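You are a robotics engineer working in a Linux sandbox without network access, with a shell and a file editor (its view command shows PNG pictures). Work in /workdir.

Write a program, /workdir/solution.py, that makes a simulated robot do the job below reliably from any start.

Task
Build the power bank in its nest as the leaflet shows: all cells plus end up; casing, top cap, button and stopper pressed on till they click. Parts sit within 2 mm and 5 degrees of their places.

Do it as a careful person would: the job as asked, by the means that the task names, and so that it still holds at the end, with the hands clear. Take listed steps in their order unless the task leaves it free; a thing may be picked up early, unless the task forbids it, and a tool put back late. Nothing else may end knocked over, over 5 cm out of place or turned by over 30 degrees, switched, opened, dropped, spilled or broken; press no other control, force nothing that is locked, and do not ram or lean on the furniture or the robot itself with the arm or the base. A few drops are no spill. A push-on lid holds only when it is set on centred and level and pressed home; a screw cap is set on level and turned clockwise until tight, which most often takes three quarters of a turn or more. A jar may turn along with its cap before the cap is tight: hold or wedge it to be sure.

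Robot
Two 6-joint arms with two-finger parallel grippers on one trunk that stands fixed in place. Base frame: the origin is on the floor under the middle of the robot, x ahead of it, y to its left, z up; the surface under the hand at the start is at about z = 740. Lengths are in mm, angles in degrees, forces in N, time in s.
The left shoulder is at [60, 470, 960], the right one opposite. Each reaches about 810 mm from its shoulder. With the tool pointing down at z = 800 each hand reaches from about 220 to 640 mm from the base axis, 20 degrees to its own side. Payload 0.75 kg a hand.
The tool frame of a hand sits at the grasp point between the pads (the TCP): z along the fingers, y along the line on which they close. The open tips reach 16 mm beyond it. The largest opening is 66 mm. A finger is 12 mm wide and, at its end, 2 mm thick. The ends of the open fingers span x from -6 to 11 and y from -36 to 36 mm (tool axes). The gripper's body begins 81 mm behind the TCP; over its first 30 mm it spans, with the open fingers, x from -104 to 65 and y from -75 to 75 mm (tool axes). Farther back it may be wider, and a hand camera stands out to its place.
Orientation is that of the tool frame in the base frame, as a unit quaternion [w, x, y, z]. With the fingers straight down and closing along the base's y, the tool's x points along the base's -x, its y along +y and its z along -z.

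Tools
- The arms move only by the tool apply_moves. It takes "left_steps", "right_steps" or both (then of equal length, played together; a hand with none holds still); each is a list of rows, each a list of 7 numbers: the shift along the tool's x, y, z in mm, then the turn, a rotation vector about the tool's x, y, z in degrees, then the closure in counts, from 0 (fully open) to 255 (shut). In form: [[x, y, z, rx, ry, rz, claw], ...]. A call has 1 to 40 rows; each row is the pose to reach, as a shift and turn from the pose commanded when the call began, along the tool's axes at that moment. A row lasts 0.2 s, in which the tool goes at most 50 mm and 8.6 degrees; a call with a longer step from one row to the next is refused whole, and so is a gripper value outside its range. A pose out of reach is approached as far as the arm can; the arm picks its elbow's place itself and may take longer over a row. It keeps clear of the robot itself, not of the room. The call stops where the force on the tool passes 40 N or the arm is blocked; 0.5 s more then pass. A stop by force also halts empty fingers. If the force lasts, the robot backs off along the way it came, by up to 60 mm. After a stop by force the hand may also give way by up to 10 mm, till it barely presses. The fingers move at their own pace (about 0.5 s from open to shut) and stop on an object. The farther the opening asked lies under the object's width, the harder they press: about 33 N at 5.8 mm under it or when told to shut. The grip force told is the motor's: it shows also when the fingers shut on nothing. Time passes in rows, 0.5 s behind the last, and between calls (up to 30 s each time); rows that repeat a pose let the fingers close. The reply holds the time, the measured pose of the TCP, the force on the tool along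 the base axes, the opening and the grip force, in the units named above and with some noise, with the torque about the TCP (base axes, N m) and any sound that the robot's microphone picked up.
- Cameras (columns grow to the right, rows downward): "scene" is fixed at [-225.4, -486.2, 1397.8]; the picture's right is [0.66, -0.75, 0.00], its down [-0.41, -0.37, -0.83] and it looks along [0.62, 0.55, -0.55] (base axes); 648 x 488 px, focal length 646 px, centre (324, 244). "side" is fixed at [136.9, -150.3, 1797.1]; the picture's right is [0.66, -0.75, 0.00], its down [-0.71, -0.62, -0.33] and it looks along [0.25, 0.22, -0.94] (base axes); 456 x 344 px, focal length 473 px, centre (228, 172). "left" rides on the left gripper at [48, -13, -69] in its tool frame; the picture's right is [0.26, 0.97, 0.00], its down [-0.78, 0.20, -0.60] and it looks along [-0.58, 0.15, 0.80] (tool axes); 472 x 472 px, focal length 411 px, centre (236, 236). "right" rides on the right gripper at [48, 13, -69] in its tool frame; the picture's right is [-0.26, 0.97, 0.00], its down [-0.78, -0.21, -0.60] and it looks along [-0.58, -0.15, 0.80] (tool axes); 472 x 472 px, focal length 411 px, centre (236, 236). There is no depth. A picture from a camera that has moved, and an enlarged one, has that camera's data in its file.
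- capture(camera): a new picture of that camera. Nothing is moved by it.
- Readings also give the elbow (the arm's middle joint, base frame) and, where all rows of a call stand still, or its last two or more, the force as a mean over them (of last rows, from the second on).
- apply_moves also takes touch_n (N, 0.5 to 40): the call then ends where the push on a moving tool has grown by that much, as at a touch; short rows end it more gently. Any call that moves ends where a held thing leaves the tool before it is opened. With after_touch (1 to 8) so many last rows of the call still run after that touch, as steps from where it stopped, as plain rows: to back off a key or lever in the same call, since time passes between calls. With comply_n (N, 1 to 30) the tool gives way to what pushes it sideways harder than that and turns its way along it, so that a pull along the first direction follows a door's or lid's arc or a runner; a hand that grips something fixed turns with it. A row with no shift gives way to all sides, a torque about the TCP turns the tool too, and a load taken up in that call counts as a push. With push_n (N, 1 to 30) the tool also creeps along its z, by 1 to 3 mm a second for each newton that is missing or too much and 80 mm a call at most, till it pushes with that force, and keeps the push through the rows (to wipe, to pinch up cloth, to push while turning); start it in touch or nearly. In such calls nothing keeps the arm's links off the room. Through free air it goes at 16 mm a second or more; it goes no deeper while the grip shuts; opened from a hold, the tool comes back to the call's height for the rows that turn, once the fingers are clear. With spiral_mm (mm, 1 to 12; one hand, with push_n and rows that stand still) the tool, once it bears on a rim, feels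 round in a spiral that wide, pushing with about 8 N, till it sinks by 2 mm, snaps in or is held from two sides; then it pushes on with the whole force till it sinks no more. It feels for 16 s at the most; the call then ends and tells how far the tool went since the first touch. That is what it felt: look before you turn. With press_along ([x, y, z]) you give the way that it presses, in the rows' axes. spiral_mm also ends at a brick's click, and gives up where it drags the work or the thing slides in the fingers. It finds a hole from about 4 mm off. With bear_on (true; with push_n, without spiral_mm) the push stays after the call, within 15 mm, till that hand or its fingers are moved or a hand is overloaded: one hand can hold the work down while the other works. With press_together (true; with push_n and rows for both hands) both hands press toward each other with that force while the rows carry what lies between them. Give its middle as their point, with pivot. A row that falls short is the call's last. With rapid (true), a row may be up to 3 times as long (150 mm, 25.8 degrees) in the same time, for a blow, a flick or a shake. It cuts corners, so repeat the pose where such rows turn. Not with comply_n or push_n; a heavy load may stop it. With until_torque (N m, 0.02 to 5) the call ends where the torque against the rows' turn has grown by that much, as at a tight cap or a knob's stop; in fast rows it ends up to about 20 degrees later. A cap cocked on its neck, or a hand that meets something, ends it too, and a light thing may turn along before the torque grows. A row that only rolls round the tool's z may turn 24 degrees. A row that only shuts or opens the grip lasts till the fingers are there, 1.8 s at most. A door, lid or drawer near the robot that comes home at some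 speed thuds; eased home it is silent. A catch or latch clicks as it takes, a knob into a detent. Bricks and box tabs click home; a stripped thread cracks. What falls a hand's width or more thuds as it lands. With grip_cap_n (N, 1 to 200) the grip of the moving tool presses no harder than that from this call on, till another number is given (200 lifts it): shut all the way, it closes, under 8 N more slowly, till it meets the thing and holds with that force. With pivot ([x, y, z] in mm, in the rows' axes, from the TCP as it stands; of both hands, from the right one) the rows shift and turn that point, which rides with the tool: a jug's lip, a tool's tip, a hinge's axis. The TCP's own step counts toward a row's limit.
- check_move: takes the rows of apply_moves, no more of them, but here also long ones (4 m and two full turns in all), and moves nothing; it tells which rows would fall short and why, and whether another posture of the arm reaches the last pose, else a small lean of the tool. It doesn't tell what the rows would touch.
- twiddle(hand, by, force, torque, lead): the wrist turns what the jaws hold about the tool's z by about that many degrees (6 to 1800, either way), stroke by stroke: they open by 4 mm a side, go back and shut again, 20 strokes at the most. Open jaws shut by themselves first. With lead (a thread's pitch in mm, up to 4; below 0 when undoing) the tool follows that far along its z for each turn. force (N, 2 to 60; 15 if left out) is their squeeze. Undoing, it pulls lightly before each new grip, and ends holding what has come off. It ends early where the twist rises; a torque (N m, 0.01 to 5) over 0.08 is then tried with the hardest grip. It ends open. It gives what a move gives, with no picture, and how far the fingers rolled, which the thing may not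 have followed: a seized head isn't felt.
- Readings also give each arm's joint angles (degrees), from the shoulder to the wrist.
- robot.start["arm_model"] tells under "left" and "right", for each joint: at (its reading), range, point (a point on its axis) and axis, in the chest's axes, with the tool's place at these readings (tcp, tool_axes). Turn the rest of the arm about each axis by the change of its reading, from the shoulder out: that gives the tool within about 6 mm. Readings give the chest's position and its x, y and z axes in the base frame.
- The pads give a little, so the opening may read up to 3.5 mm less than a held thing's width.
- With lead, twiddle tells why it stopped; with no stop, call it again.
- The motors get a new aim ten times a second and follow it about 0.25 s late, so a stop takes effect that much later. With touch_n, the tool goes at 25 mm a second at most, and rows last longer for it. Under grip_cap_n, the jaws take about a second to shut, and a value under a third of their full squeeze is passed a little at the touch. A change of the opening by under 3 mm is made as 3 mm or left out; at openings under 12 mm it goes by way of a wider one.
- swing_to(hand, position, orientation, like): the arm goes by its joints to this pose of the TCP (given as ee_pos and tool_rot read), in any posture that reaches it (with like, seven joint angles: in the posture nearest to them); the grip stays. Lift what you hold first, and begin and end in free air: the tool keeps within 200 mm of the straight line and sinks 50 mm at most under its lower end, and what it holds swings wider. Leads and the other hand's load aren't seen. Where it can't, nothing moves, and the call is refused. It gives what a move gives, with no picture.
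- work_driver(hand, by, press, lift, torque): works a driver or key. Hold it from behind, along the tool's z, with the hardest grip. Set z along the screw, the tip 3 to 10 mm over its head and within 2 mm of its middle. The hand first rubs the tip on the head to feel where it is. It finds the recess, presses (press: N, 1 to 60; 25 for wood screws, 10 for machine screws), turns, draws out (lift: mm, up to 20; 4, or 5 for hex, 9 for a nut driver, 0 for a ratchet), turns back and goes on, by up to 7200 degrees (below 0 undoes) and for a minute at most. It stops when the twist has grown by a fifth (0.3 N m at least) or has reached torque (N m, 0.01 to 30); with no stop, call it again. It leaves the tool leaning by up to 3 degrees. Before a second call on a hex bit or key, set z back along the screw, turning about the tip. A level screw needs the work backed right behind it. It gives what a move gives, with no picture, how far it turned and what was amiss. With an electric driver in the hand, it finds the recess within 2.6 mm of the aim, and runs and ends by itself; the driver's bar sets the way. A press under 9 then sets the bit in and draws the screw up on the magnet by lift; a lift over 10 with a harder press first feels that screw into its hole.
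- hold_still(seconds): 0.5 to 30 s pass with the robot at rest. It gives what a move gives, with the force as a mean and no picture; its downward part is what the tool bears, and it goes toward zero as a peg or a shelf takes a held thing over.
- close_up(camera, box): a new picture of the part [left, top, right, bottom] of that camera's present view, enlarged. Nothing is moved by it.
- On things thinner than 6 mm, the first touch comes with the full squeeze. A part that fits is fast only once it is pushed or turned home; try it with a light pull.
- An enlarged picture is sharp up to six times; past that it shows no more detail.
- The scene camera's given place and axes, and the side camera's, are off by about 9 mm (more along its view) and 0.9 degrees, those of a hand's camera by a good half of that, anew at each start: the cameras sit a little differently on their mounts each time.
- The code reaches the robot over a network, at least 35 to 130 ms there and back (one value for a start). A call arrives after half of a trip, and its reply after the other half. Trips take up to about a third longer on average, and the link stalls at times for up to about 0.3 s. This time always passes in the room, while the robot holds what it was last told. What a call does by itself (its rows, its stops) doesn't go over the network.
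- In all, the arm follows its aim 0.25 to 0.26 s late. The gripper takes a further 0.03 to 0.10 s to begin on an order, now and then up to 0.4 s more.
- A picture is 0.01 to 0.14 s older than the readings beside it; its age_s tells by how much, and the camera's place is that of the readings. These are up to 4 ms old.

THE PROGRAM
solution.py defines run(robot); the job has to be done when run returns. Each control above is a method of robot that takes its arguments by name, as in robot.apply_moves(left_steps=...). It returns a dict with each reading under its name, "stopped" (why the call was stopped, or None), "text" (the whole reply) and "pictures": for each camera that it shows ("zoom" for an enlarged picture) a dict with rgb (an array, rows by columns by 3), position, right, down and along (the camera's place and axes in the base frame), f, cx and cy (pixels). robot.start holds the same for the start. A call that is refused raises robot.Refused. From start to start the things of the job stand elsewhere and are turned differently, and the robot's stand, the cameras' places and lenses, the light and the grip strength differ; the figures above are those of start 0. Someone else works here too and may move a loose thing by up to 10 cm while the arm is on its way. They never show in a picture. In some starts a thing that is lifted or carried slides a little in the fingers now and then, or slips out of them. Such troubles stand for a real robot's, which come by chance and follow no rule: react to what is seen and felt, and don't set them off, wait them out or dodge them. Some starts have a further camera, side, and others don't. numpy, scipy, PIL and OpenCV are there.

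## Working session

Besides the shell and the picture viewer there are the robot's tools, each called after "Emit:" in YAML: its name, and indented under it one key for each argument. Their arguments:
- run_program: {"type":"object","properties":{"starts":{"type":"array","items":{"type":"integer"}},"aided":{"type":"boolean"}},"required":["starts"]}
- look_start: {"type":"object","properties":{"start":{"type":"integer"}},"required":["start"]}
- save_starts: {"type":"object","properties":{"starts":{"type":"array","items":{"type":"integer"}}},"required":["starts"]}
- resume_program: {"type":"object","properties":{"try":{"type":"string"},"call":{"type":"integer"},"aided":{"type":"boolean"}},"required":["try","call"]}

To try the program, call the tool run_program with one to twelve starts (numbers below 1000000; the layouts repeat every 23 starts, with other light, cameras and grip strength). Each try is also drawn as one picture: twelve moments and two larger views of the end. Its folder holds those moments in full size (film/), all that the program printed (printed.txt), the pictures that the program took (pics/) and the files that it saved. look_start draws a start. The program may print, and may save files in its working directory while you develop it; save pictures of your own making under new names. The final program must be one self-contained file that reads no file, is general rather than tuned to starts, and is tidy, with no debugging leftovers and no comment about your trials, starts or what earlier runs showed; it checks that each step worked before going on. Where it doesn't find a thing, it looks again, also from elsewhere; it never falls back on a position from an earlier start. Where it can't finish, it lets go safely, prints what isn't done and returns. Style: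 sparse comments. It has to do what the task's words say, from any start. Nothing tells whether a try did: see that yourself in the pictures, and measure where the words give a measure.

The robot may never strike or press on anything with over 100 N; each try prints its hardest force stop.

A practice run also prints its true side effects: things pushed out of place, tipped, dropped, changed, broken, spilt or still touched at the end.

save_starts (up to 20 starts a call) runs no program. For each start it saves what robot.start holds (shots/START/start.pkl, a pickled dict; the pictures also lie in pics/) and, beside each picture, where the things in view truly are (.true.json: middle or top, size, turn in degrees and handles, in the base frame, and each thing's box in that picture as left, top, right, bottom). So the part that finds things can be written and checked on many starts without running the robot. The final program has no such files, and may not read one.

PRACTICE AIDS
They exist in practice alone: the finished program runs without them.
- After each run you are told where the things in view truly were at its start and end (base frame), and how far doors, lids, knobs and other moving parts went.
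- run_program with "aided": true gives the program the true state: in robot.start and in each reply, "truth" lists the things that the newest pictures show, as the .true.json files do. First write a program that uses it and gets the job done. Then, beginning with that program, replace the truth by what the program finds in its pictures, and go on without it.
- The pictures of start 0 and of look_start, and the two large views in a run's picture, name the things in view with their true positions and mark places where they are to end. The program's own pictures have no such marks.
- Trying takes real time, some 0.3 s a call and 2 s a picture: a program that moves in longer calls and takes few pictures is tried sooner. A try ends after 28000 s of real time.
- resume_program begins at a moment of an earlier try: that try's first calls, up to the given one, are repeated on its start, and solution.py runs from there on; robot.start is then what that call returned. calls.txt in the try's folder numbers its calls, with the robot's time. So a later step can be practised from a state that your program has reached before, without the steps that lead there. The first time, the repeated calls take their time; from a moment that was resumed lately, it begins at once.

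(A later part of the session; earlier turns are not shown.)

```bash
cd /workdir; wc -l src/*; cat src/l_work.py | head -420
```

```text
   106 src/a_head.py
    89 src/b_mesh.py
   144 src/c_parts.py
   223 src/d_vision.py
    38 src/e_kin.py
   119 src/f_arm.py
    80 src/g_calib.py
   336 src/h_find.py
   274 src/i_plan.py
   188 src/j_rig.py
   306 src/k_job.py
   817 src/l_work.py
  2720 total


# ---------------------------------------------------------------- the steps of the leaflet

# A rim that a part meets at some height over its seat: the play there along and across the nest,
# how hard the part may be rubbed about on it, and whose rim it is.
Gate = collections.namedtuple('Gate', 'height play rub guide', defaults=(0, None))


class Step:
    """A part, what it goes on, its seat there, the gates on the way and how far off its seat it can sit.

    The fingertips can land at the height rim over the seat; the part may then still be spare too high.
    A part that cannot be held nearly all the way in goes in at a slope, one end first.
    """

    def __init__(self, kind, base, seat, gates, loose=(0.35, 0.35), rim=-99, spare=0, slope=0, clicks=False):
        self.kind, self.base, self.seat, self.gates, self.loose = kind, base, pose(seat), gates, loose
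        self.rim, self.spare, self.slope, self.clicks = rim, spare, slope, clicks


STEPS = [
    Step('bottom cap', 'nest', (0, 0, 0), [Gate(8.7, (0.6, 1.0), 4.5)], (0.5, 1.2)),
    Step('green plate', 'bottom cap', (0, 0, 4), [Gate(7, (1.0, 0.3))], rim=7, spare=2, slope=9),
    Step('black holder', 'bottom cap', (0, 0, 5.6), [Gate(5.4, (0.45, 0.45), 4.5)], rim=5.4, spare=1.5),
    *[Step('cell', 'black holder', (k * PITCH, 0, 0.8), [Gate(11.2, (0.6, 0.6))], (0.65, 0.65)) for k in range(-2, 3)],
    Step('orange holder', 'black holder', (0, 0, 56.1), [Gate(9.1, (0.7, 0.7), 2.2, 'cell')], (0.65, 0.65)),
    Step('red plate', 'orange holder', (0, 0, 10.25), [Gate(4.75, (0.6, 0.5))], rim=0, spare=3),
    Step('board', 'orange holder', (0, 0, 11.85), [Gate(3.15, (0.6, 0.5))]),
    Step('casing', 'bottom cap', (0, 0, 4), [Gate(73, (0.8, 0.8), 0, 'orange holder'), Gate(13.6, (0.9, 0.9), 7.5, 'black holder'),
                                             Gate(7, (0.7, 0.7), 7.5)], (0.2, 0.2), clicks=True),
    Step('top cap', 'casing', (0, 0, 76.8), [Gate(5.2, (0.55, 0.55), 4.5)], (0.2, 0.2), rim=5.2, spare=2.2, clicks=True),
    Step('button', 'top cap', (32, 0, 5.15), [Gate(4.9, (0.6, 0.6), 3)], rim=4.85, spare=2.2, clicks=True),
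    Step('stopper', 'top cap', (-28, 0, 4.8), [Gate(5.2, (0.6, 0.6), 3)], rim=5.2, spare=2.2, clicks=True),
]
PUSHES, RUBS = (8, 15, 22, 28, 33), (1.5, 2.2, 3, 4.5, 6, 7.5)
# Where a gate may truly be, from where the pictures have it.
BIASES = 0.3 * np.array(list(itertools.product(range(-8, 9), repeat=2)))


def sloped(kind, T, slope):
    """The pose T with one end raised, the other still on its level."""
    return T @ pose(abs(np.sin(np.radians(slope))) * SHAPES[kind].hi[0] * EZ, about(1, slope))


def backed(T, distance):
    return T @ pose((0, 0, -distance))


def passing(offsets, play):
    """How likely a part at each of the offsets is to pass a gate, for each bias."""
    return np.exp(-0.5 * norm((offsets[:, None] - BIASES) / play) ** 2)


def feet_of(mesh):
    """The corners of a long part's underside, or the middle of a short one's."""
    return np.array([(x * mesh.hi[0], y * mesh.hi[1], 0) for x, y in CORNERS]) if mesh.hi[0] > 45 else np.zeros((1, 3))


class Stack:
    """How the parts built in, the arms and the load stand to the nest, from all pictures of one step.

    Each has a nudge about a common origin; a part's nudge also moves what it carries, an arm's is its trim.
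    """

    LOAD = -3

    def __init__(self, job, origin):
        self.job, self.origin, self.things, self.seen_from = job, pose(origin), [job.nest, *job.built], {}
        self.home, count = [thing.T for thing in self.things], len(self.things) + 3
        self.links, self.mean, self.cov = np.eye(count), np.zeros((count, 6)), np.eye(6 * count).reshape(count, 6, count, 6) * 1e-4
        for k, thing in enumerate(job.built, 1):
            self.links[k] += self.links[self.things.index(job.part(thing.step.base))]
            along, across = thing.step.loose
            self.cov[k, :, k] = self.here(thing.T, (along, across, 0.15), (0.3, 0.15, 0.8 * across))
        self.free = self.cov.copy()

    def here(self, T, shift, turn):
        """The covariance about the origin for a doubt along and about the axes of T."""
        A = np.c_[np.eye(6, 3), twists(T[:3, 3], np.eye(3), self.origin[:3, 3])]
        return A @ spread(shift, turn, T[:3, :3]) @ A.T

    def number(self, arm):
        return self.job.arms.index(arm) - 2

    def motion(self, nudge):
        return nudged(self.origin, nudge) @ inv(self.origin)

    def motion_of(self, things):
        return self.motion(np.mean([self.links[self.things.index(thing)] @ self.mean for thing in things], 0))

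    def place(self, nudges, shots=()):
        for thing, home, nudge in zip(self.things, self.home, self.links @ nudges):
            thing.T = self.motion(nudge) @ home
        for arm in self.job.arms:
            arm.trim = self.motion(nudges[self.number(arm)])
        for shot in shots:
            shot.place()

    def jog(self, arm):
        """A touch may have shifted the parts within their play, and bent the arm."""
        self.cov += 0.4 * self.free
        self.cov[self.number(arm), :, self.number(arm)] += spread(0.45, 0.1)

    def search(self, shots, guides):
        """A first guess of the nudges that are still in much doubt, one after the other."""
        nudges = self.mean.copy()
        tasks = [(self.number(shot.arm), things, [shot], share)
                 for shot in shots for things, share in ((self.things, 1), (self.things[:1], 0.3))]
        for k in sorted({*range(1, len(self.things))[:1], *map(self.things.index, guides)} - {0}):
            tasks.append((k, list(itertools.compress(self.things, self.links[:, k])), shots, 1))
        self.place(nudges, shots)
        for k, things, some, share in tasks:
            cov = self.cov[k, :, k] * share
            if cov[0, 0] + cov[1, 1] > 0.3:
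                group = [(thing.mesh, inv(self.origin) @ thing.T) for thing in things]
                fit = Fit(some, group, self.origin, cov, self.job.hiding(things, some), count=400, rounds=3)
                nudges[k] += np.sign(k) * gap(fit.T, self.origin)
                self.place(nudges, shots)
        return nudges

    def look(self, shots, guides):
        """Takes in new shots; tells for each edge point of the guides and the last part how well it was found."""
        for shot in shots:
            doubt = min(0.05 + 0.08 * np.abs(shot.q - self.seen_from.get(shot.arm, np.inf)).max(), 1.5)
            self.cov[self.number(shot.arm), :, self.number(shot.arm)] += spread((doubt, doubt, doubt / 2), doubt / 5)
            self.seen_from[shot.arm] = shot.q
        nudges, things, links = self.search(shots, guides), list(self.things), self.links.copy()
        holder = next((arm for arm in self.job.arms if arm.load), None)
        if holder:
            self.job.sight_load(holder, shots)
            things.append(holder.load)
            links[self.LOAD, self.number(holder)] = 1
            self.cov[self.LOAD] = self.cov[:, :, self.LOAD] = 0
            self.cov[self.LOAD, :, self.LOAD] = self.here(holder.tool(), (0.6, 0.4, 0.6), (1, 0.7, 0.5))
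        prior = np.linalg.inv(self.cov.reshape(nudges.size, -1))
        for _ in range(2):
            rows = []
            for shot in shots:
                others = [*self.job.hiding(things, [shot]), *shot.fingers()]
                X, u, n, steps, body = visible_edges(shot, [thing.body() for thing in things], others, 1600)
                if len(X):
                    moves = links[body] - self.links[self.number(shot.arm)]
                    J = moves[:, :, None] * edge_jacobian(shot, X, n, self.origin[:3, 3])[:, None]
                    rows.append((J.reshape(len(X), -1), *edge_candidates(shot, u, n, steps, 4), body))
            if not rows:
                raise Trouble('the nest is out of sight')
            J, offset, score, body = (np.concatenate(x) for x in zip(*rows))
            step, found, H = match_edges(J, offset, score, np.zeros(nudges.size), prior, (nudges - self.mean).ravel(),
                                         (1.6, 1.2, 0.9, 0.7, 0.6), 0.12)
            nudges += step.reshape(-1, 6)
            self.place(nudges, shots)
            if holder:
                holder.load.T = self.motion(step.reshape(-1, 6)[self.LOAD]) @ holder.tool() @ holder.grasp
                holder.grasp = inv(holder.tool()) @ holder.load.T
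        nudges[self.LOAD] = 0
        self.mean, self.cov = nudges, np.linalg.inv(prior + H).reshape(self.cov.shape)
        return found[np.isin(body, [things.index(thing) for thing in (*guides, self.things[-1])])]


class Fitting:
    """Puts the part that an arm holds into its seat, while the other arm watches."""

    def __init__(self, job, step, leg):
        self.job, self.rig, self.step, self.leg, self.arm, self.thing = job, job.rig, step, leg, leg.arm, leg.arm.load
        self.place, self.axes, self.gate, self.clicks = job.seat(step), job.nest.T[:3, :3], step.gates[0], job.rig.clicks
        self.stack, self.watcher = Stack(job, self.place[:3, 3] + self.gate.height * EZ), None
        self.corners = feet_of(self.thing.mesh)
        level = apply(leg.end, self.corners)[:, 2]
        self.leading = level < level.min() + 2
        middle = apply(leg.end, self.corners[self.leading]).mean(0)
        self.uphill = self.axes.T @ unit((leg.end[:3, 3] - middle) * (1, 1, 0)) * (step.slope > 0)

    def guides(self):
        """The things that make up the present gate."""
        return [thing for thing in self.stack.things if thing.kind == (self.gate.guide or self.step.base)]

    def guided(self, T):
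        """A planned pose, moved as the guides have turned out to lie."""
        return self.stack.motion_of(self.guides()) @ T

    def tool_at(self, height, aside=(0, 0, 0)):
        """The tool pose that has the part so high over its place."""
        return self.guided(shifted(self.leg.end, height * EZ + self.axes @ aside)) @ inv(self.arm.grasp)

    def points(self):
        """The part's leading corners in the tool frame."""
        return apply(self.arm.grasp, self.corners[self.leading])

    def offsets(self):
        """How far the leading corners are from their places, in the nest's axes."""
        return (apply(self.arm.tool(), self.points()) - apply(self.tool_at(0), self.points())) @ self.axes

    def height(self):
        return self.offsets()[:, 2]

    def lowest(self):
        """The height at which the fingertips land."""
        tips = apply(self.leg.end @ inv(self.arm.grasp), opened(FINGER_ENDS, self.leg.grasp.width))[:, 2].min()
        return max(self.place[2, 3] + self.step.rim - tips, 0)

    def scene(self):
        T = self.arm.tool() @ self.arm.grasp if self.arm.load else self.thing.T
        return np.r_[box_of(*self.job.part(self.step.base).body()), box_of(self.thing.mesh, T)]

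    def look(self, arm=None):
        """Looks with the working hand and the watching hand, or with one hand alone."""
        shots = [self.rig.shot(arm or self.arm)]
        if self.watcher and not arm:
            shots.append(self.rig.shot(self.watcher, self.scene()))
        found = self.stack.look(shots, self.guides())
        if len(shots) > 1 and len(found) > 100 and found.mean() < 0.1:
            raise Lost('the %s is not in its place' % self.guides()[0].kind)
        return shots

    def approach(self):
        job, arm, rig = self.job, self.arm, self.rig
        others = [thing for thing in job.built if thing.kind == self.thing.kind]
        away = -4 * sum(np.sign(x) for thing in others if abs(x := (inv(self.place) @ thing.T)[0, 3]) < 1.5 * PITCH)
        tops = [box_of(*thing.body())[:, 2].max() - self.place[2, 3] for thing in self.stack.things if thing not in others]
        entry = max(self.gate.height, *tops)
        job.travel(arm, arm.joints(reachable(arm, self.tool_at(entry + 21, (away, 34, 0)))))
        rig.anchor(arm)
        self.look()
        rig.line(arm, self.tool_at(entry + 17, (away, 0, 0)), 12)
        rig.line(arm, self.tool_at(entry + 7, (away / 4, 0, 0)), 5)
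        self.watcher = job.watch(arm, self.scene())
        if job.check_poles(self.thing, self.look()):
            arm.grasp = inv(arm.tool()) @ self.thing.T
            raise Trouble('the cell is upside down')

    def descend(self, height):
        """Goes down in short stretches that keep the part on its line."""
        start = self.height().mean()
        for level in np.linspace(start, height, int(abs(start - height) / 14) + 2)[1:]:
            self.rig.line(self.arm, self.tool_at(level, 2 * self.uphill), 5, free=False)
            if level > height:
                box = apply(self.arm.grasp, box_of(self.thing.mesh, ALONE))
                self.rig.steer(self.arm, self.tool_at(level), box, (1.2, 1.2, 3), 3, self.axes)
        if start - height > 20:
            self.look()

    def try_gate(self, aside):
        """Aims the part at the gate and dips it; where it lands on the rim, feels round. Tells whether it is through."""
        arm, rig, gate = self.arm, self.rig, self.gate
        depth = max(gate.height - 3.5, self.lowest() - 0.5)
        inside = max(gate.height - 1.9, 0.65 * gate.height + 0.35 * self.lowest())
        q = arm.joints(self.tool_at(gate.height, aside + 2 * self.uphill))
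        arc = arm.motion(q, self.points()).mean(0)[:, 1]
        axes = self.axes - np.outer(EZ, arc @ self.axes / arc[2]) * (1, 1, 0)
        if rig.steer(arm, arm.tool(q + SHOULDER * 2.5 / arc[2]), self.points(), (*gate.play, 1.1), 10, axes) > 3:
            return False
        rig.dip(arm, self.points().mean(0), self.height().mean() - depth)
        if self.height().max() > inside and gate.rub:
            middle = self.tool_at(self.height().mean(), aside)
            rig.bear(arm, middle, self.points().mean(0), 5)
            for sideways in RUBS:
                if sideways <= gate.rub and self.height().mean() > inside:
                    rig.rub(arm, middle, self.points().mean(0), 5, sideways)
        elif self.height().min() > inside:
            rig.dip(arm, self.points().mean(0), self.height().mean() - depth + 2.2)
        self.stack.jog(arm)
        if self.thing.kind != 'cell' or self.height().max() > inside:
            self.look()
        return self.height().max() < inside

    def enter(self):
        """Gets the part through the present gate, and past the last one as far down as it goes in the hand."""
        arm, rig, gate = self.arm, self.rig, self.gate
        belief, drifts = (1 + 2 * norm(BIASES) ** 2) ** -1.5, [np.zeros(2)]
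        for _ in range(8):
            aim = BIASES[np.argmax(passing(BIASES, np.add(gate.play, 0.1)) @ belief)] - np.mean(drifts, 0)
            if self.try_gate(np.r_[aim, 0]) and (gate is not self.step.gates[-1] or self.lower()):
                return
            landed = (self.offsets() - 2 * self.uphill)[:, :2]
            belief *= 1 - 0.85 * passing(landed, gate.play).min(0)
            drifts.append(np.clip(landed.mean(0) - aim, -0.8, 0.8))
            rig.line(arm, shifted(arm.tool(), (gate.height + 5.5 - self.height().min()) * EZ), 4, free=False)
            if gate is self.step.gates[0]:
                rig.anchor(arm)
            self.look()
            rig.line(arm, self.tool_at(gate.height + 3, 2 * self.uphill), 4)
        raise Trouble('the %s does not go in' % self.thing.kind)

    def lower(self):
        """Takes the part down in stretches, while it follows; tells whether it came far enough."""
        arm, rig, low = self.arm, self.rig, self.lowest()
        if self.step.slope:
            return self.line_up(max(low + 1, 2.8))
        while (height := self.height().mean()) > low + 0.6:
            if height > low + 3.5:
                rig.line(arm, self.tool_at(max(height - 5.5, low)), 3, free=False)
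            else:
                rig.dip(arm, self.points().mean(0), height - low + 0.5)
            if self.height().mean() > height - 1:
                break
        if self.height().mean() > low + 1.2 and self.gate.rub and not self.step.clicks:
            rig.bear(arm, arm.tool(), self.points().mean(0), 7)
        return self.step.clicks or self.height().mean() < low + 3.5

    def line_up(self, height):
        """Brings a sloping part's lower end to the wall and its upper end over the opening, so that it falls in when let go."""
        arm, rig = self.arm, self.rig
        rig.steer(arm, self.tool_at(height, 1.5 * self.uphill), self.points(), (1, 0.45, 0.8), 3, self.axes)
        tolerance = np.where(self.leading[:, None], (0.5, 0.5, 0.9), (9, 0.35, 9))
        for tries in (6, 0, 6, 0, 6):
            if not tries:
                self.look()
            miss = rig.steer(arm, self.tool_at(height, -0.5 * self.uphill), apply(arm.grasp, self.corners), tolerance, tries, self.axes)
            if not tries and miss < 1.4:
                break
        return self.height().max() < self.gate.height - 1

    def clicked(self):
        return self.rig.clicks > self.clicks

    def press(self, arm, point):
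        """Pushes down harder and harder till there is a click."""
        start = arm.tool()
        with contextlib.suppress(Trouble):
            for force in PUSHES:
                if not self.clicked():
                    self.rig.bear(arm, shifted(start, (arm.tool() - start)[2, 3] * EZ), point, force)
        self.rig.bear(arm, arm.tool(), point, 0)

    def touch(self, X):
        """Sets the shut fingertips of a hand lightly on the point X; tells the arm and the point on it that touches."""
        job, rig = self.job, self.rig
        room, options = Room(job.heights(), np.full(EXTENT, TABLE, np.float32)), []
        turns = np.array(list(itertools.product(range(0, 360, 15), range(-40, 41, 5))), float)
        R = self.axes @ about(2, turns[:, 0]) @ DOWN @ about(1, turns[:, 1])
        points = TIP + 4.5 * np.outer(np.clip(-R[:, 2, 0] / 0.08, -1, 1), EX)
        T = pose(X - (R @ points[..., None])[..., 0], R)
        for arm in job.arms:
            cost = rate_tool(arm, T, np.zeros(len(T)), room)[0] + (turns[:, 1] / 25) ** 2 + np.abs(R[:, :, 1] @ self.axes[:, 0])
            cost += np.nan_to_num(np.abs(arm.joints(T) - arm.q).max(1)) / 100
            options.append((cost.min(), arm, cost.argmin()))
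        cost, arm, k = min(options, key=lambda option: option[0])
        if not np.isfinite(cost):
            raise Trouble('out of reach')
        arm.opening = 66
        job.travel(arm, arm.joints(shifted(T[k], 18 * EZ)))
        rig.anchor(arm)
        self.look(arm)
        rig.grip(arm, 0, grip_cap_n=HARD_GRIP)
        rig.line(arm, shifted(T[k], 3 * EZ), 5)
        rig.steer(arm, shifted(T[k], 2.5 * EZ), points[k][None], (0.7, 0.7, 1), 6, self.axes)
        rig.land(arm, points[k])
        self.stack.jog(arm)
        return arm, points[k]

    def seen(self):
        """Where the part lies now that it is let go, and how far its corners are from their places."""
        job, thing, shots = self.job, self.thing, self.look()
        seat = min(twins_of(thing.kind, self.guided(self.place)), key=lambda T: norm(gap(T, thing.T)[3:]))
        best = job.refit(thing, shots, spread((1.2, 1.2, 0.4), (0.5, 0.5, 1)), seat)
        high, (length, width, _) = self.step.gates[-1].height, thing.mesh.hi
        tilts = [about(axis, sign * min(np.degrees(high / size / 2), 20)) for axis, size in ((0, width), (1, length)) for sign in (-1, 1)]
        for askew in [pose(high * EZ), *(pose(high / 2 * EZ, R) for R in tilts if length > 45)]:
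            fit = job.refit(thing, shots, spread(1.5, (3, 1.5, 1.5), self.axes), seat @ askew)
            if fit.score > best.score + 0.04:
                best = fit
        if best.score < 0.2:
            raise Lost('the %s is gone from its seat' % thing.kind)
        thing.T = best.T
        return apply(best.T, self.corners) - apply(seat, self.corners)

    def settle(self, off):
        """Nudges a part that lies on a rim toward its place, with a fingertip near its worse end."""
        ends = off.reshape(2, 2, 3).mean(1)
        worse = int(np.argmax(norm(ends)))
        normal = self.thing.T[:3, 2] * (1, 1, 0)
        way = unit(-ends[worse] * (1, 1, 0) / 2 + unit(normal) * min(norm(normal) / 0.03, 1))
        spot = apply(self.thing.T, ((2 * worse - 1) * 42, 0, 2 if self.thing.kind in PLATES else self.thing.mesh.hi[2]))
        arm, _ = self.touch(spot)
        self.rig.line(arm, shifted(arm.tool(), way * (norm(ends[worse, :2]) + 2.5) - EZ), 2, free=False)
        self.job.withdraw(arm)

    def review(self):
        """Brings both cameras back to look at the part."""
        self.job.look_over(self.arm, self.thing, self.leg.hold)
        self.watcher = self.job.watch(self.arm, self.scene())

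    def check(self):
        """Makes sure that the part let go lies in its seat, or ready to be pressed home."""
        limit = self.gate.height - 1.2 if self.step.clicks else 1.8
        for attempt in range(5):
            off = self.seen()
            if off[:, 2].max() < limit or self.clicked():
                return
            if attempt == 4 or self.thing.kind in ('cell', 'casing', *SMALL) or norm(off).max() > 12:
                raise Trouble('the %s is not in its seat' % self.thing.kind)
            self.settle(off)
            self.review()

    def put_in(self):
        job, arm, thing, step = self.job, self.arm, self.thing, self.step
        self.approach()
        for self.gate in step.gates:
            self.descend(self.gate.height + 3)
            self.enter()
        if step.clicks and self.lowest() < 0.3:
            self.press(arm, self.points().mean(0))
        if thing.kind == 'casing' and not self.clicked():
            raise Trouble('the casing does not click')
        job.let_go(arm, self.leg.release)
        self.stack.jog(arm)
        if not self.clicked():
            self.check()
        for _ in range(3):
            if step.clicks and not self.clicked():
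                presser, point = self.touch(apply(thing.T, (0, 0, thing.mesh.hi[2])))
                self.press(presser, point)
                job.withdraw(presser)
        if step.clicks and not self.clicked():
            job.doubts.append('the %s did not click' % thing.kind)

    def run(self):
        try:
            self.put_in()
```

```bash
cd /workdir; cat src/l_work.py | tail -n +421
```

```text
        finally:
            self.stack.place(0 * self.stack.mean)
        self.thing.T, self.thing.step = self.place, self.step
        self.job.loose.remove(self.thing)
        self.job.built.append(self.thing)


# ---------------------------------------------------------------- handling the parts

# Thin plates roll out of a hard grip.
GRIPS, HARD_GRIP = {'green plate': 5, 'red plate': 5, 'board': 15}, 200
TIPS = TIP + np.outer((-0.1, 0.1), EY)
PATIENCE = 2600  # seconds after which no further attempt is begun


class Leg:
    """One carry of a part: by which arm and grasp, from which pose to which, and whether that is its seat."""

    def __init__(self, thing, arms, grasps, legs, cost):
        source, target, choice = legs[0]
        self.thing, self.cost, self.last = thing, cost, len(legs) == 1
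        self.arm, self.grasp = arms[choice // len(grasps)], grasps[choice % len(grasps)]
        self.start, skew = source.ways[source.way[choice]]
        self.hold = inv(self.start) @ skewed(self.start @ self.grasp.T, *skew)
        self.end = target.ways[target.way[choice]][0]
        self.opening, self.release, self.failures = source.opening[choice], target.opening[choice], 0


@contextlib.contextmanager
def shunning(arm, T):
    """Makes the arm's plans avoid the tool pose T from now on if something goes wrong meanwhile."""
    try:
        yield
    except Lost:
        raise
    except Trouble:
        arm.shunned.append(T)
        raise


def holds(arm, grasp):
    return arm.width > 0.25 and -4.5 < arm.width - grasp.width < 3


def squared(grasp, planned):
    """A part's pose in the tool frame, centred between the fingers and flat to them as the planned grasp has it."""
    pinch = apply(planned.T, TIP)
    R = turn_onto(grasp[:3, :3] @ planned.T[:3, 1], EY) @ grasp[:3, :3]
    return pose(apply(grasp, pinch) * (1, 0, 1) - R @ pinch, R)


class Builder(Table):

    def __init__(self, robot):
        super().__init__(robot)
        self.leg, self.stale, self.doubts, self.cleared = None, True, [], collections.Counter()

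    def part(self, kind):
        return next(thing for thing in [self.nest] + self.built if thing.kind == kind)

    def seat(self, step):
        return self.part(step.base).T @ step.seat

    def steps_left(self):
        return [step for step in STEPS if all(thing.step is not step for thing in self.built)]

    def outlook(self, thing, without):
        """The step for a thing, its seat, and the heights of the stack and of all else when its turn has come."""
        steps, stack = self.steps_left(), list(self.built)
        own = [step for step in steps if step.kind == thing.kind]
        step = own[0 if own[0] is steps[0] else -1]
        for coming in steps[:steps.index(step) + 1]:
            stack.append(Thing(coming.kind, next(t for t in [self.nest] + stack if t.kind == coming.base).T @ coming.seat))
        gone = {earlier.kind for earlier in steps[:steps.index(step)]} - {thing.kind}
        rest = self.heights([thing, *without, *self.built, *(t for t in self.loose if t.kind in gone)])
        return step, stack[-1].T, height_map([t.body() for t in stack[:-1]]), rest

    def route(self, thing, aside=False, later=False, without=(), held=None, avoid=(), spots=16):
        """The first leg of the best way for a thing to its seat, or None.

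        aside: by way of a spot on the table, away from the points to avoid; later: as it would be when its turn has come;
        held: the leg that has it in hand.
        """
        step, seat, stack, rest = self.outlook(thing, without)
        then, grasps = np.maximum(stack, rest), list(grasps_of(thing.kind))
        now = then if later else self.heights([thing, *without])
        if held:
            T = inv(held.arm.grasp)
            grasps.append(Grasp(apply(T, TIP), T[:3, :3], 0, held.grasp.width, 0, held.grasp.last))
        goal = Station([sloped(thing.kind, T, slope) for T in twins_of(thing.kind, seat) for slope in {step.slope, -step.slope}])
        floor = np.maximum(stack if thing.kind == 'cell' else seat[2, 3] + step.rim - step.spare, rest).astype(np.float32)
        rate_stations(self.arms, thing.kind, grasps, [goal], Room(then, floor))
        goal.cost[~np.tile([grasp.last for grasp in grasps], 2)] = np.inf
        # As a last resort the hand goes nearer to the tall furniture than it likes to.
        snug = np.where(now > self.fixed, now, np.maximum(cv2.erode(self.fixed, disc(5)), np.minimum(self.fixed, TABLE + 25)))
        stops = None
        for skews, heights in ((SQUARE, now), (ASKEW, now), (ASKEW, snug))[:1 if held else 3]:
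            start = Station(twins_of(thing.kind, thing.T), skews=skews)
            rate_stations(self.arms, thing.kind, grasps, [start], Room(heights, now))
            if held:
                start.cost[:] = np.inf
                start.cost[(self.arms.index(held.arm) + 1) * len(grasps) - 1] = 0
            cost, legs = cheapest_route(start, [], goal, not aside)
            if cost > 6.5 and np.isfinite(start.cost).any():
                stops = self.stops(thing.kind, grasps, np.maximum(now, then), avoid, spots) if stops is None else stops
                cost, legs = cheapest_route(start, stops, goal, not aside)
            if legs and (cost < 10 or held or skews is ASKEW):
                return Leg(thing, self.arms, grasps, legs, cost)

    def spots(self, heights, radius, near, avoid=(), most=8):
        """Free places on the table, away from the nest, for a thing of that radius that may be turned to fit in."""
        area = self.area & (norm(GRID_POINTS - self.nest.T[:2, 3]) > 35 + 0.75 * radius)
        for X in avoid:
            area &= norm(GRID_POINTS - X[:2]) > 50
        return free_spots(heights, area, radius + 12, near, most)

    def stops(self, kind, grasps, heights, avoid, most):
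        radius = norm((SHAPES[kind].hi - SHAPES[kind].lo)[[0, 2]]) / 2 + 6
        spots = self.spots(heights, radius, (self.nest.T[0, 3] - 130, self.nest.T[1, 3] / 2), avoid, most)
        stops = stations_at(kind, spots, heights)
        if stops:
            rate_stations(self.arms, kind, grasps, stops, Room(heights))
        return stops

    def in_nest(self, thing):
        return np.all(np.abs(apply(inv(self.nest.T) @ thing.T, thing.mesh.skin)[:, :2]) < (60, 20), 1).any()

    def best_leg(self, things, aside):
        """The cheapest carry of one of the things, or else of a neighbour that is in their way."""
        for spots in (16, 40):
            legs = [leg for thing in things if (leg := self.route(thing, aside, spots=spots))]
            if legs:
                return min(legs, key=lambda leg: leg.cost)
        for thing in things:
            spacing = {other: min(norm(other.middle() - X) for X in (thing.middle(), self.nest.T[:3, 3]))
                       for other in self.loose if other is not thing and self.cleared[other.kind] < 2 * KINDS[other.kind].count}
            near = sorted(spacing, key=spacing.get)[:6]
            for blockers in [[other] for other in near] + [near]:
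                freed = self.route(thing, aside, without=blockers)
                legs = [leg for other in (blockers if freed else ())
                        if (leg := self.route(other, aside=True, avoid=[thing.middle(), other.middle(), freed.end[:3, 3]]))]
                if legs:
                    leg = min(legs, key=lambda leg: leg.cost)
                    self.cleared[leg.thing.kind] += 1
                    return leg

    def choose(self):
        """What to carry next: what lies in the nest, what the stack will put out of reach, or the part whose turn it is."""
        kind = self.steps_left()[0].kind
        due, inside = [t for t in self.loose if t.kind == kind], [t for t in self.loose if self.in_nest(t)]
        if not due:
            raise Lost('no %s is in sight' % kind)
        if inside and (leg := self.best_leg(inside, len(inside) > 1 or inside[0] not in due)):
            return leg
        for thing in self.loose:
            if thing.kind != kind and not thing.can_wait:
                thing.can_wait, waiting = True, self.route(thing, later=True)
                if not waiting or waiting.cost > 8:
                    leg = self.route(thing, aside=True) if waiting else self.best_leg([thing], True)
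                    if leg and (not waiting or leg.cost < waiting.cost - 0.5):
                        thing.can_wait = False
                        return leg
        leg = self.best_leg(due, False)
        if not leg:
            self.lose(due[0])
        return leg

    def look_over(self, arm, thing, hold):
        """Takes the arm to where it sees the whole thing, near to where it will grip it."""
        room, X = self.room(), box_of(*thing.body())
        is_long = thing.mesh.hi[0] > 45
        shifts = itertools.product((45, 60, 30) if is_long else (0, 20, -15), (0, 20, -20) if is_long else (40, -40, 25, -25), (-55, -80))
        T = reachable(arm, shifted(thing.T @ hold @ pose(list(shifts)), 15 * EZ))
        for share in (0.85, 0.45):
            q = self.viewpoints(arm, T, X, room, share)
            if not len(q):
                q = self.viewpoints(arm, orbit(arm, thing.middle(), (140, 240), (0, 45)), X, room, share)
                q = q[np.argsort(np.abs(q - arm.joints(thing.T @ hold)).max(1))]
            if len(q):
                arm.opening = 66
                return self.travel(arm, q[0], room)
        self.travel(arm, arm.joints(T[0]), room)

    def pick(self, leg):
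        """Takes the thing up, unless a close look shows that the plan no longer holds."""
        arm, rig, thing = leg.arm, self.rig, leg.thing
        thing.T = leg.start
        self.look_over(arm, thing, leg.hold)
        rig.anchor(arm)
        shots = [rig.shot(arm)]
        poses = [thing.T, thing.turned(HALF_TURN)][:1 + (thing.kind in ('board', 'top cap'))]
        cov = spread((2, 2, 1.2), 3 if thing.kind in SMALL else (1, 1, 2))
        fit = max((self.locate(thing, shots, cov, T) for T in poses), key=lambda fit: fit.score)
        if fit.score < LEAST_SCORE / (1 + self.misses(thing)):
            self.lose(thing)
        change, thing.T = gap(fit.T, thing.T), fit.T
        if self.check_poles(thing, shots) or norm(change[:3]) > 5 or norm(change[3:]) > 8:
            return
        near = reachable(arm, backed(thing.T @ leg.hold, 24))
        if norm(gap(near, arm.tool())[3:]) < 10:
            rig.line(arm, near, 18, wait=1)
        else:
            self.travel(arm, arm.joints(near), self.room([thing]))
        shots.append(rig.shot(arm))
        again = self.refit(thing, shots[1:], spread(1, 1))
        if again.points > 60 and again.score < 0.4 * fit.score:
            self.lose(thing)
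        thing.T = self.refit(thing, shots, spread(1, (0.5, 0.5, 1))).T
        self.grasp(leg)

    def grasp(self, leg):
        """Closes the fingers on a thing that they stand just over; a thin plate on the bare table is scraped up."""
        arm, rig, thing = leg.arm, self.rig, leg.thing
        goal, scraped = thing.T @ leg.hold, thing.kind in THIN and apply(leg.grasp.T, FINGER_ENDS)[:, 2].min() > 0
        rig.grip(arm, leg.opening)
        rig.line(arm, backed(goal, 1), 6)
        points = opened(TIPS, leg.opening) if thing.kind in THIN else TIP[None]
        rig.steer(arm, goal, points, (1.5, 1.0, 0.6), 8, levelled(goal, 0)[:3, :3])
        if scraped:
            rig.land(arm, TIP)
        taken = inv(arm.tool()) @ thing.T
        for _ in range(5):
            rig.grip(arm, 0, scraped, grip_cap_n=GRIPS.get(thing.kind, HARD_GRIP))
            if arm.squeeze > 2.5 and arm.width < leg.grasp.width + 1.5:
                break
        if not holds(arm, leg.grasp):
            rig.grip(arm, leg.opening)
            self.withdraw(arm)
            arm.shunned.append(goal)
            self.lose(thing)
        self.loose.remove(thing)
        arm.load, arm.grasp, self.leg = thing, squared(taken, leg.grasp), leg

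    def sight_load(self, arm, shots):
        """Sees how the load sits in the fingers."""
        thing = arm.load
        thing.T = arm.tool() @ arm.grasp
        cov = spread((1, 0.6, 1), (2 if thing.kind in THIN else 0.7, 1.5, 0.8), arm.tool()[:3, :3])
        fit = self.locate(thing, shots, cov, arm.tool() @ squared(arm.grasp, self.leg.grasp))
        if thing.kind in SMALL and fit.score < 0.35:
            fit = max(fit, self.locate(thing, shots, spread(1.2, 6)), key=lambda fit: fit.score)
        if fit.points > 60 and fit.score < 0.17:
            self.leg.failures += 2
            raise Trouble('the %s is not seen in the hand' % thing.kind)
        thing.T, arm.grasp = fit.T, inv(arm.tool()) @ fit.T

    def watch(self, worker, X):
        """Brings the other arm to where it sees the points X, best from the front; None if there is no such place."""
        arm, room, front = self.other(worker), self.room(), bearing(self.nest.T[:3, 1])
        low = Room(self.heights(), np.where(norm(GRID_POINTS - X.mean(0)[:2]) < 62, TABLE, self.heights()))
        for share, leeway, slants in ((0.85, 60, (42, 64)), (0.6, 100, (25, 64)), (0.4, 180, (15, 70))):
            T = np.r_[orbit(arm, X.mean(0), (210, 320 + leeway), slants, (front - leeway, front + leeway), 12000), arm.tool()[None]]
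            q = self.viewpoints(arm, T, X, low, share)
            q = q[between_arms(arm, q, worker) > 55]
            sight = X.mean(0) - (arm.tool(q) @ arm.lens())[:, :3, 3]
            cost = (norm(sight) / 150 + (np.degrees(np.arcsin(unit(sight * (1, 1, 0)) @ self.nest.T[:3, 0])) / 35) ** 2
                    + ((angle(sight, -EZ) - 54) / 14) ** 2 + np.minimum(np.abs(q - arm.q).max(1), 40) / 60 + strain(q) / 3)
            for best in q[np.argsort(cost)[:12]]:
                if np.abs(best - arm.q).max() < 0.01:
                    return arm
                try:
                    path = self.rig.course(arm, best, room)
                except Trouble:
                    continue
                if between_arms(arm, path, worker).min() > 30:
                    arm.opening = 66
                    self.rig.follow({arm: path}, wait=1)
                    return arm

    def withdraw(self, arm):
        """Backs an empty hand out the way it came."""
        self.rig.line(arm, reachable(arm, backed(arm.tool(), 40)), 10, free=False)

    def rise(self, arm):
        """Lifts the hand and its load straight up till they are clear of everything under them."""
        room = self.room()
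        need = np.clip(22 - room.over(room.tight, arm.tool(), hand_points(arm)), 0, 110)
        if need > 8:
            self.rig.line(arm, shifted(arm.tool(), max(need, 25) * EZ), 8, free=False)

    def let_go(self, arm, opening):
        """Eases off any push, opens the fingers and backs away; the load is a loose thing again."""
        thing = arm.load
        thing.T = arm.tool() @ arm.grasp
        self.rig.grip(arm, arm.opening)
        arm.load = None
        self.loose.append(thing)
        self.rig.grip(arm, opening)
        self.withdraw(arm)

    def put_down(self, leg):
        """Sets the load on the table, to be taken again later or in another way."""
        arm, rig, thing = leg.arm, self.rig, leg.thing
        self.travel(arm, arm.joints(reachable(arm, shifted(leg.end, 25 * EZ) @ inv(arm.grasp))))
        self.sight_load(arm, [rig.shot(arm)])
        rig.line(arm, shifted(leg.end, 4 * EZ) @ inv(arm.grasp), 8)
        rig.line(arm, shifted(leg.end, -1.5 * EZ) @ inv(arm.grasp), 2.5, free=False)
        self.let_go(arm, leg.release)
        thing.T = pose((*thing.T[:2, 3], leg.end[2, 3]), leg.end[:3, :3])
        thing.examined, thing.can_wait = thing.kind not in SMALL, True

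    def abandon(self, arm):
        """Opens the hand just over a free spot, or else just over what is under it, whatever it may still hold."""
        heights, T = self.heights(), arm.tool()
        room, points = Room(heights), hand_points(arm)
        drop = apply(T, points)[:, 2].min() - T[2, 3]
        spots = self.spots(heights, 40, (T[:2, 3] + (350, 150 * arm.side)) / 2, most=16)
        for yaw, spot in itertools.product((0, 30, -30, 70, -70), spots):
            low = pose(spot + (4 - drop) * EZ, about(2, yaw) @ T[:3, :3])
            if np.isfinite(strain(arm.joints(low))) and room.over(room.wide, low, points) > 2:
                self.travel(arm, arm.joints(reachable(arm, shifted(low, 25 * EZ))))
                break
        self.rig.line(arm, shifted(arm.tool(), (4 - room.over(room.tight, arm.tool(), points)) * EZ), 6, free=False)
        arm.load, self.stale = None, True
        self.rig.grip(arm, min(arm.width + 20, 66))
        self.rise(arm)

    def deliver(self, leg):
        """Takes the load to its seat or to the table; plans anew if it has slid in the fingers or did not go in."""
        arm, thing = leg.arm, leg.thing
        self.rise(arm)
        if arm.width < 0.25:
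            arm.load = None
            raise Lost('the %s has slipped out' % thing.kind)
        if not holds(arm, leg.grasp) or leg.failures > 3:
            return self.abandon(arm)
        self.sight_load(arm, [self.rig.shot(arm)])
        slide = gap(inv(arm.grasp), leg.grasp.T)
        if leg.failures or self.stale or norm(slide[:3]) > 4 or norm(slide[3:]) > 6:
            due = thing.kind == self.steps_left()[0].kind and not any(map(self.in_nest, self.loose))
            twisted = angle(arm.grasp[:3, :3] @ leg.grasp.T[:3, 1], EY) > 14 and not KINDS[thing.kind].is_round
            self.leg = self.route(thing, aside=not due or twisted or self.stale or leg.failures > 1, held=leg)
            if not self.leg:
                return self.abandon(arm)
            self.leg.failures, leg = leg.failures, self.leg
        leg.failures += 1
        with shunning(arm, leg.end @ inv(arm.grasp)):
            if leg.last:
                Fitting(self, self.steps_left()[0], leg).run()
            else:
                self.put_down(leg)

    def steady(self):
        """Gets an arm that was stopped into free air, where its commanded pose can be set again."""
        for arm in self.arms:
            if not arm.aim_known:
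                self.rise(arm)
                self.rig.anchor(arm)

    def advance(self):
        self.steady()
        unknown = [thing for thing in self.loose if not thing.examined]
        if any(arm.load for arm in self.arms):
            self.deliver(self.leg)
        elif self.stale:
            if self.built:
                self.audit()
            self.survey()
            self.stale = False
        elif unknown:
            self.examine(unknown[0])
        else:
            leg = self.choose()
            with shunning(leg.arm, leg.start @ leg.hold):
                self.pick(leg)

    def build(self):
        setbacks = 0
        while self.steps_left() and self.rig.time < PATIENCE:
            try:
                self.advance()
            except Exception as trouble:
                self.stale |= type(trouble) is not Trouble
                setbacks += 1
                if setbacks > 30:
                    raise

    def finish(self):
        """Lets go of anything held and takes both hands clear."""
        self.steady()
        for arm in self.arms:
            if arm.load:
                self.rise(arm)
                self.abandon(arm)
        for arm in sorted(self.arms, key=lambda arm: -arm.tool()[2, 3]):
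            self.park(arm, self.room())


def run(robot):
    job = Builder(robot)
    for stage in (job.build, job.finish):
        try:
            stage()
        except Exception as trouble:
            print('Gave up:', trouble)
    for note in job.doubts + ['the %s is not built in' % step.kind for step in job.steps_left()]:
        print('Not done:', note)
```

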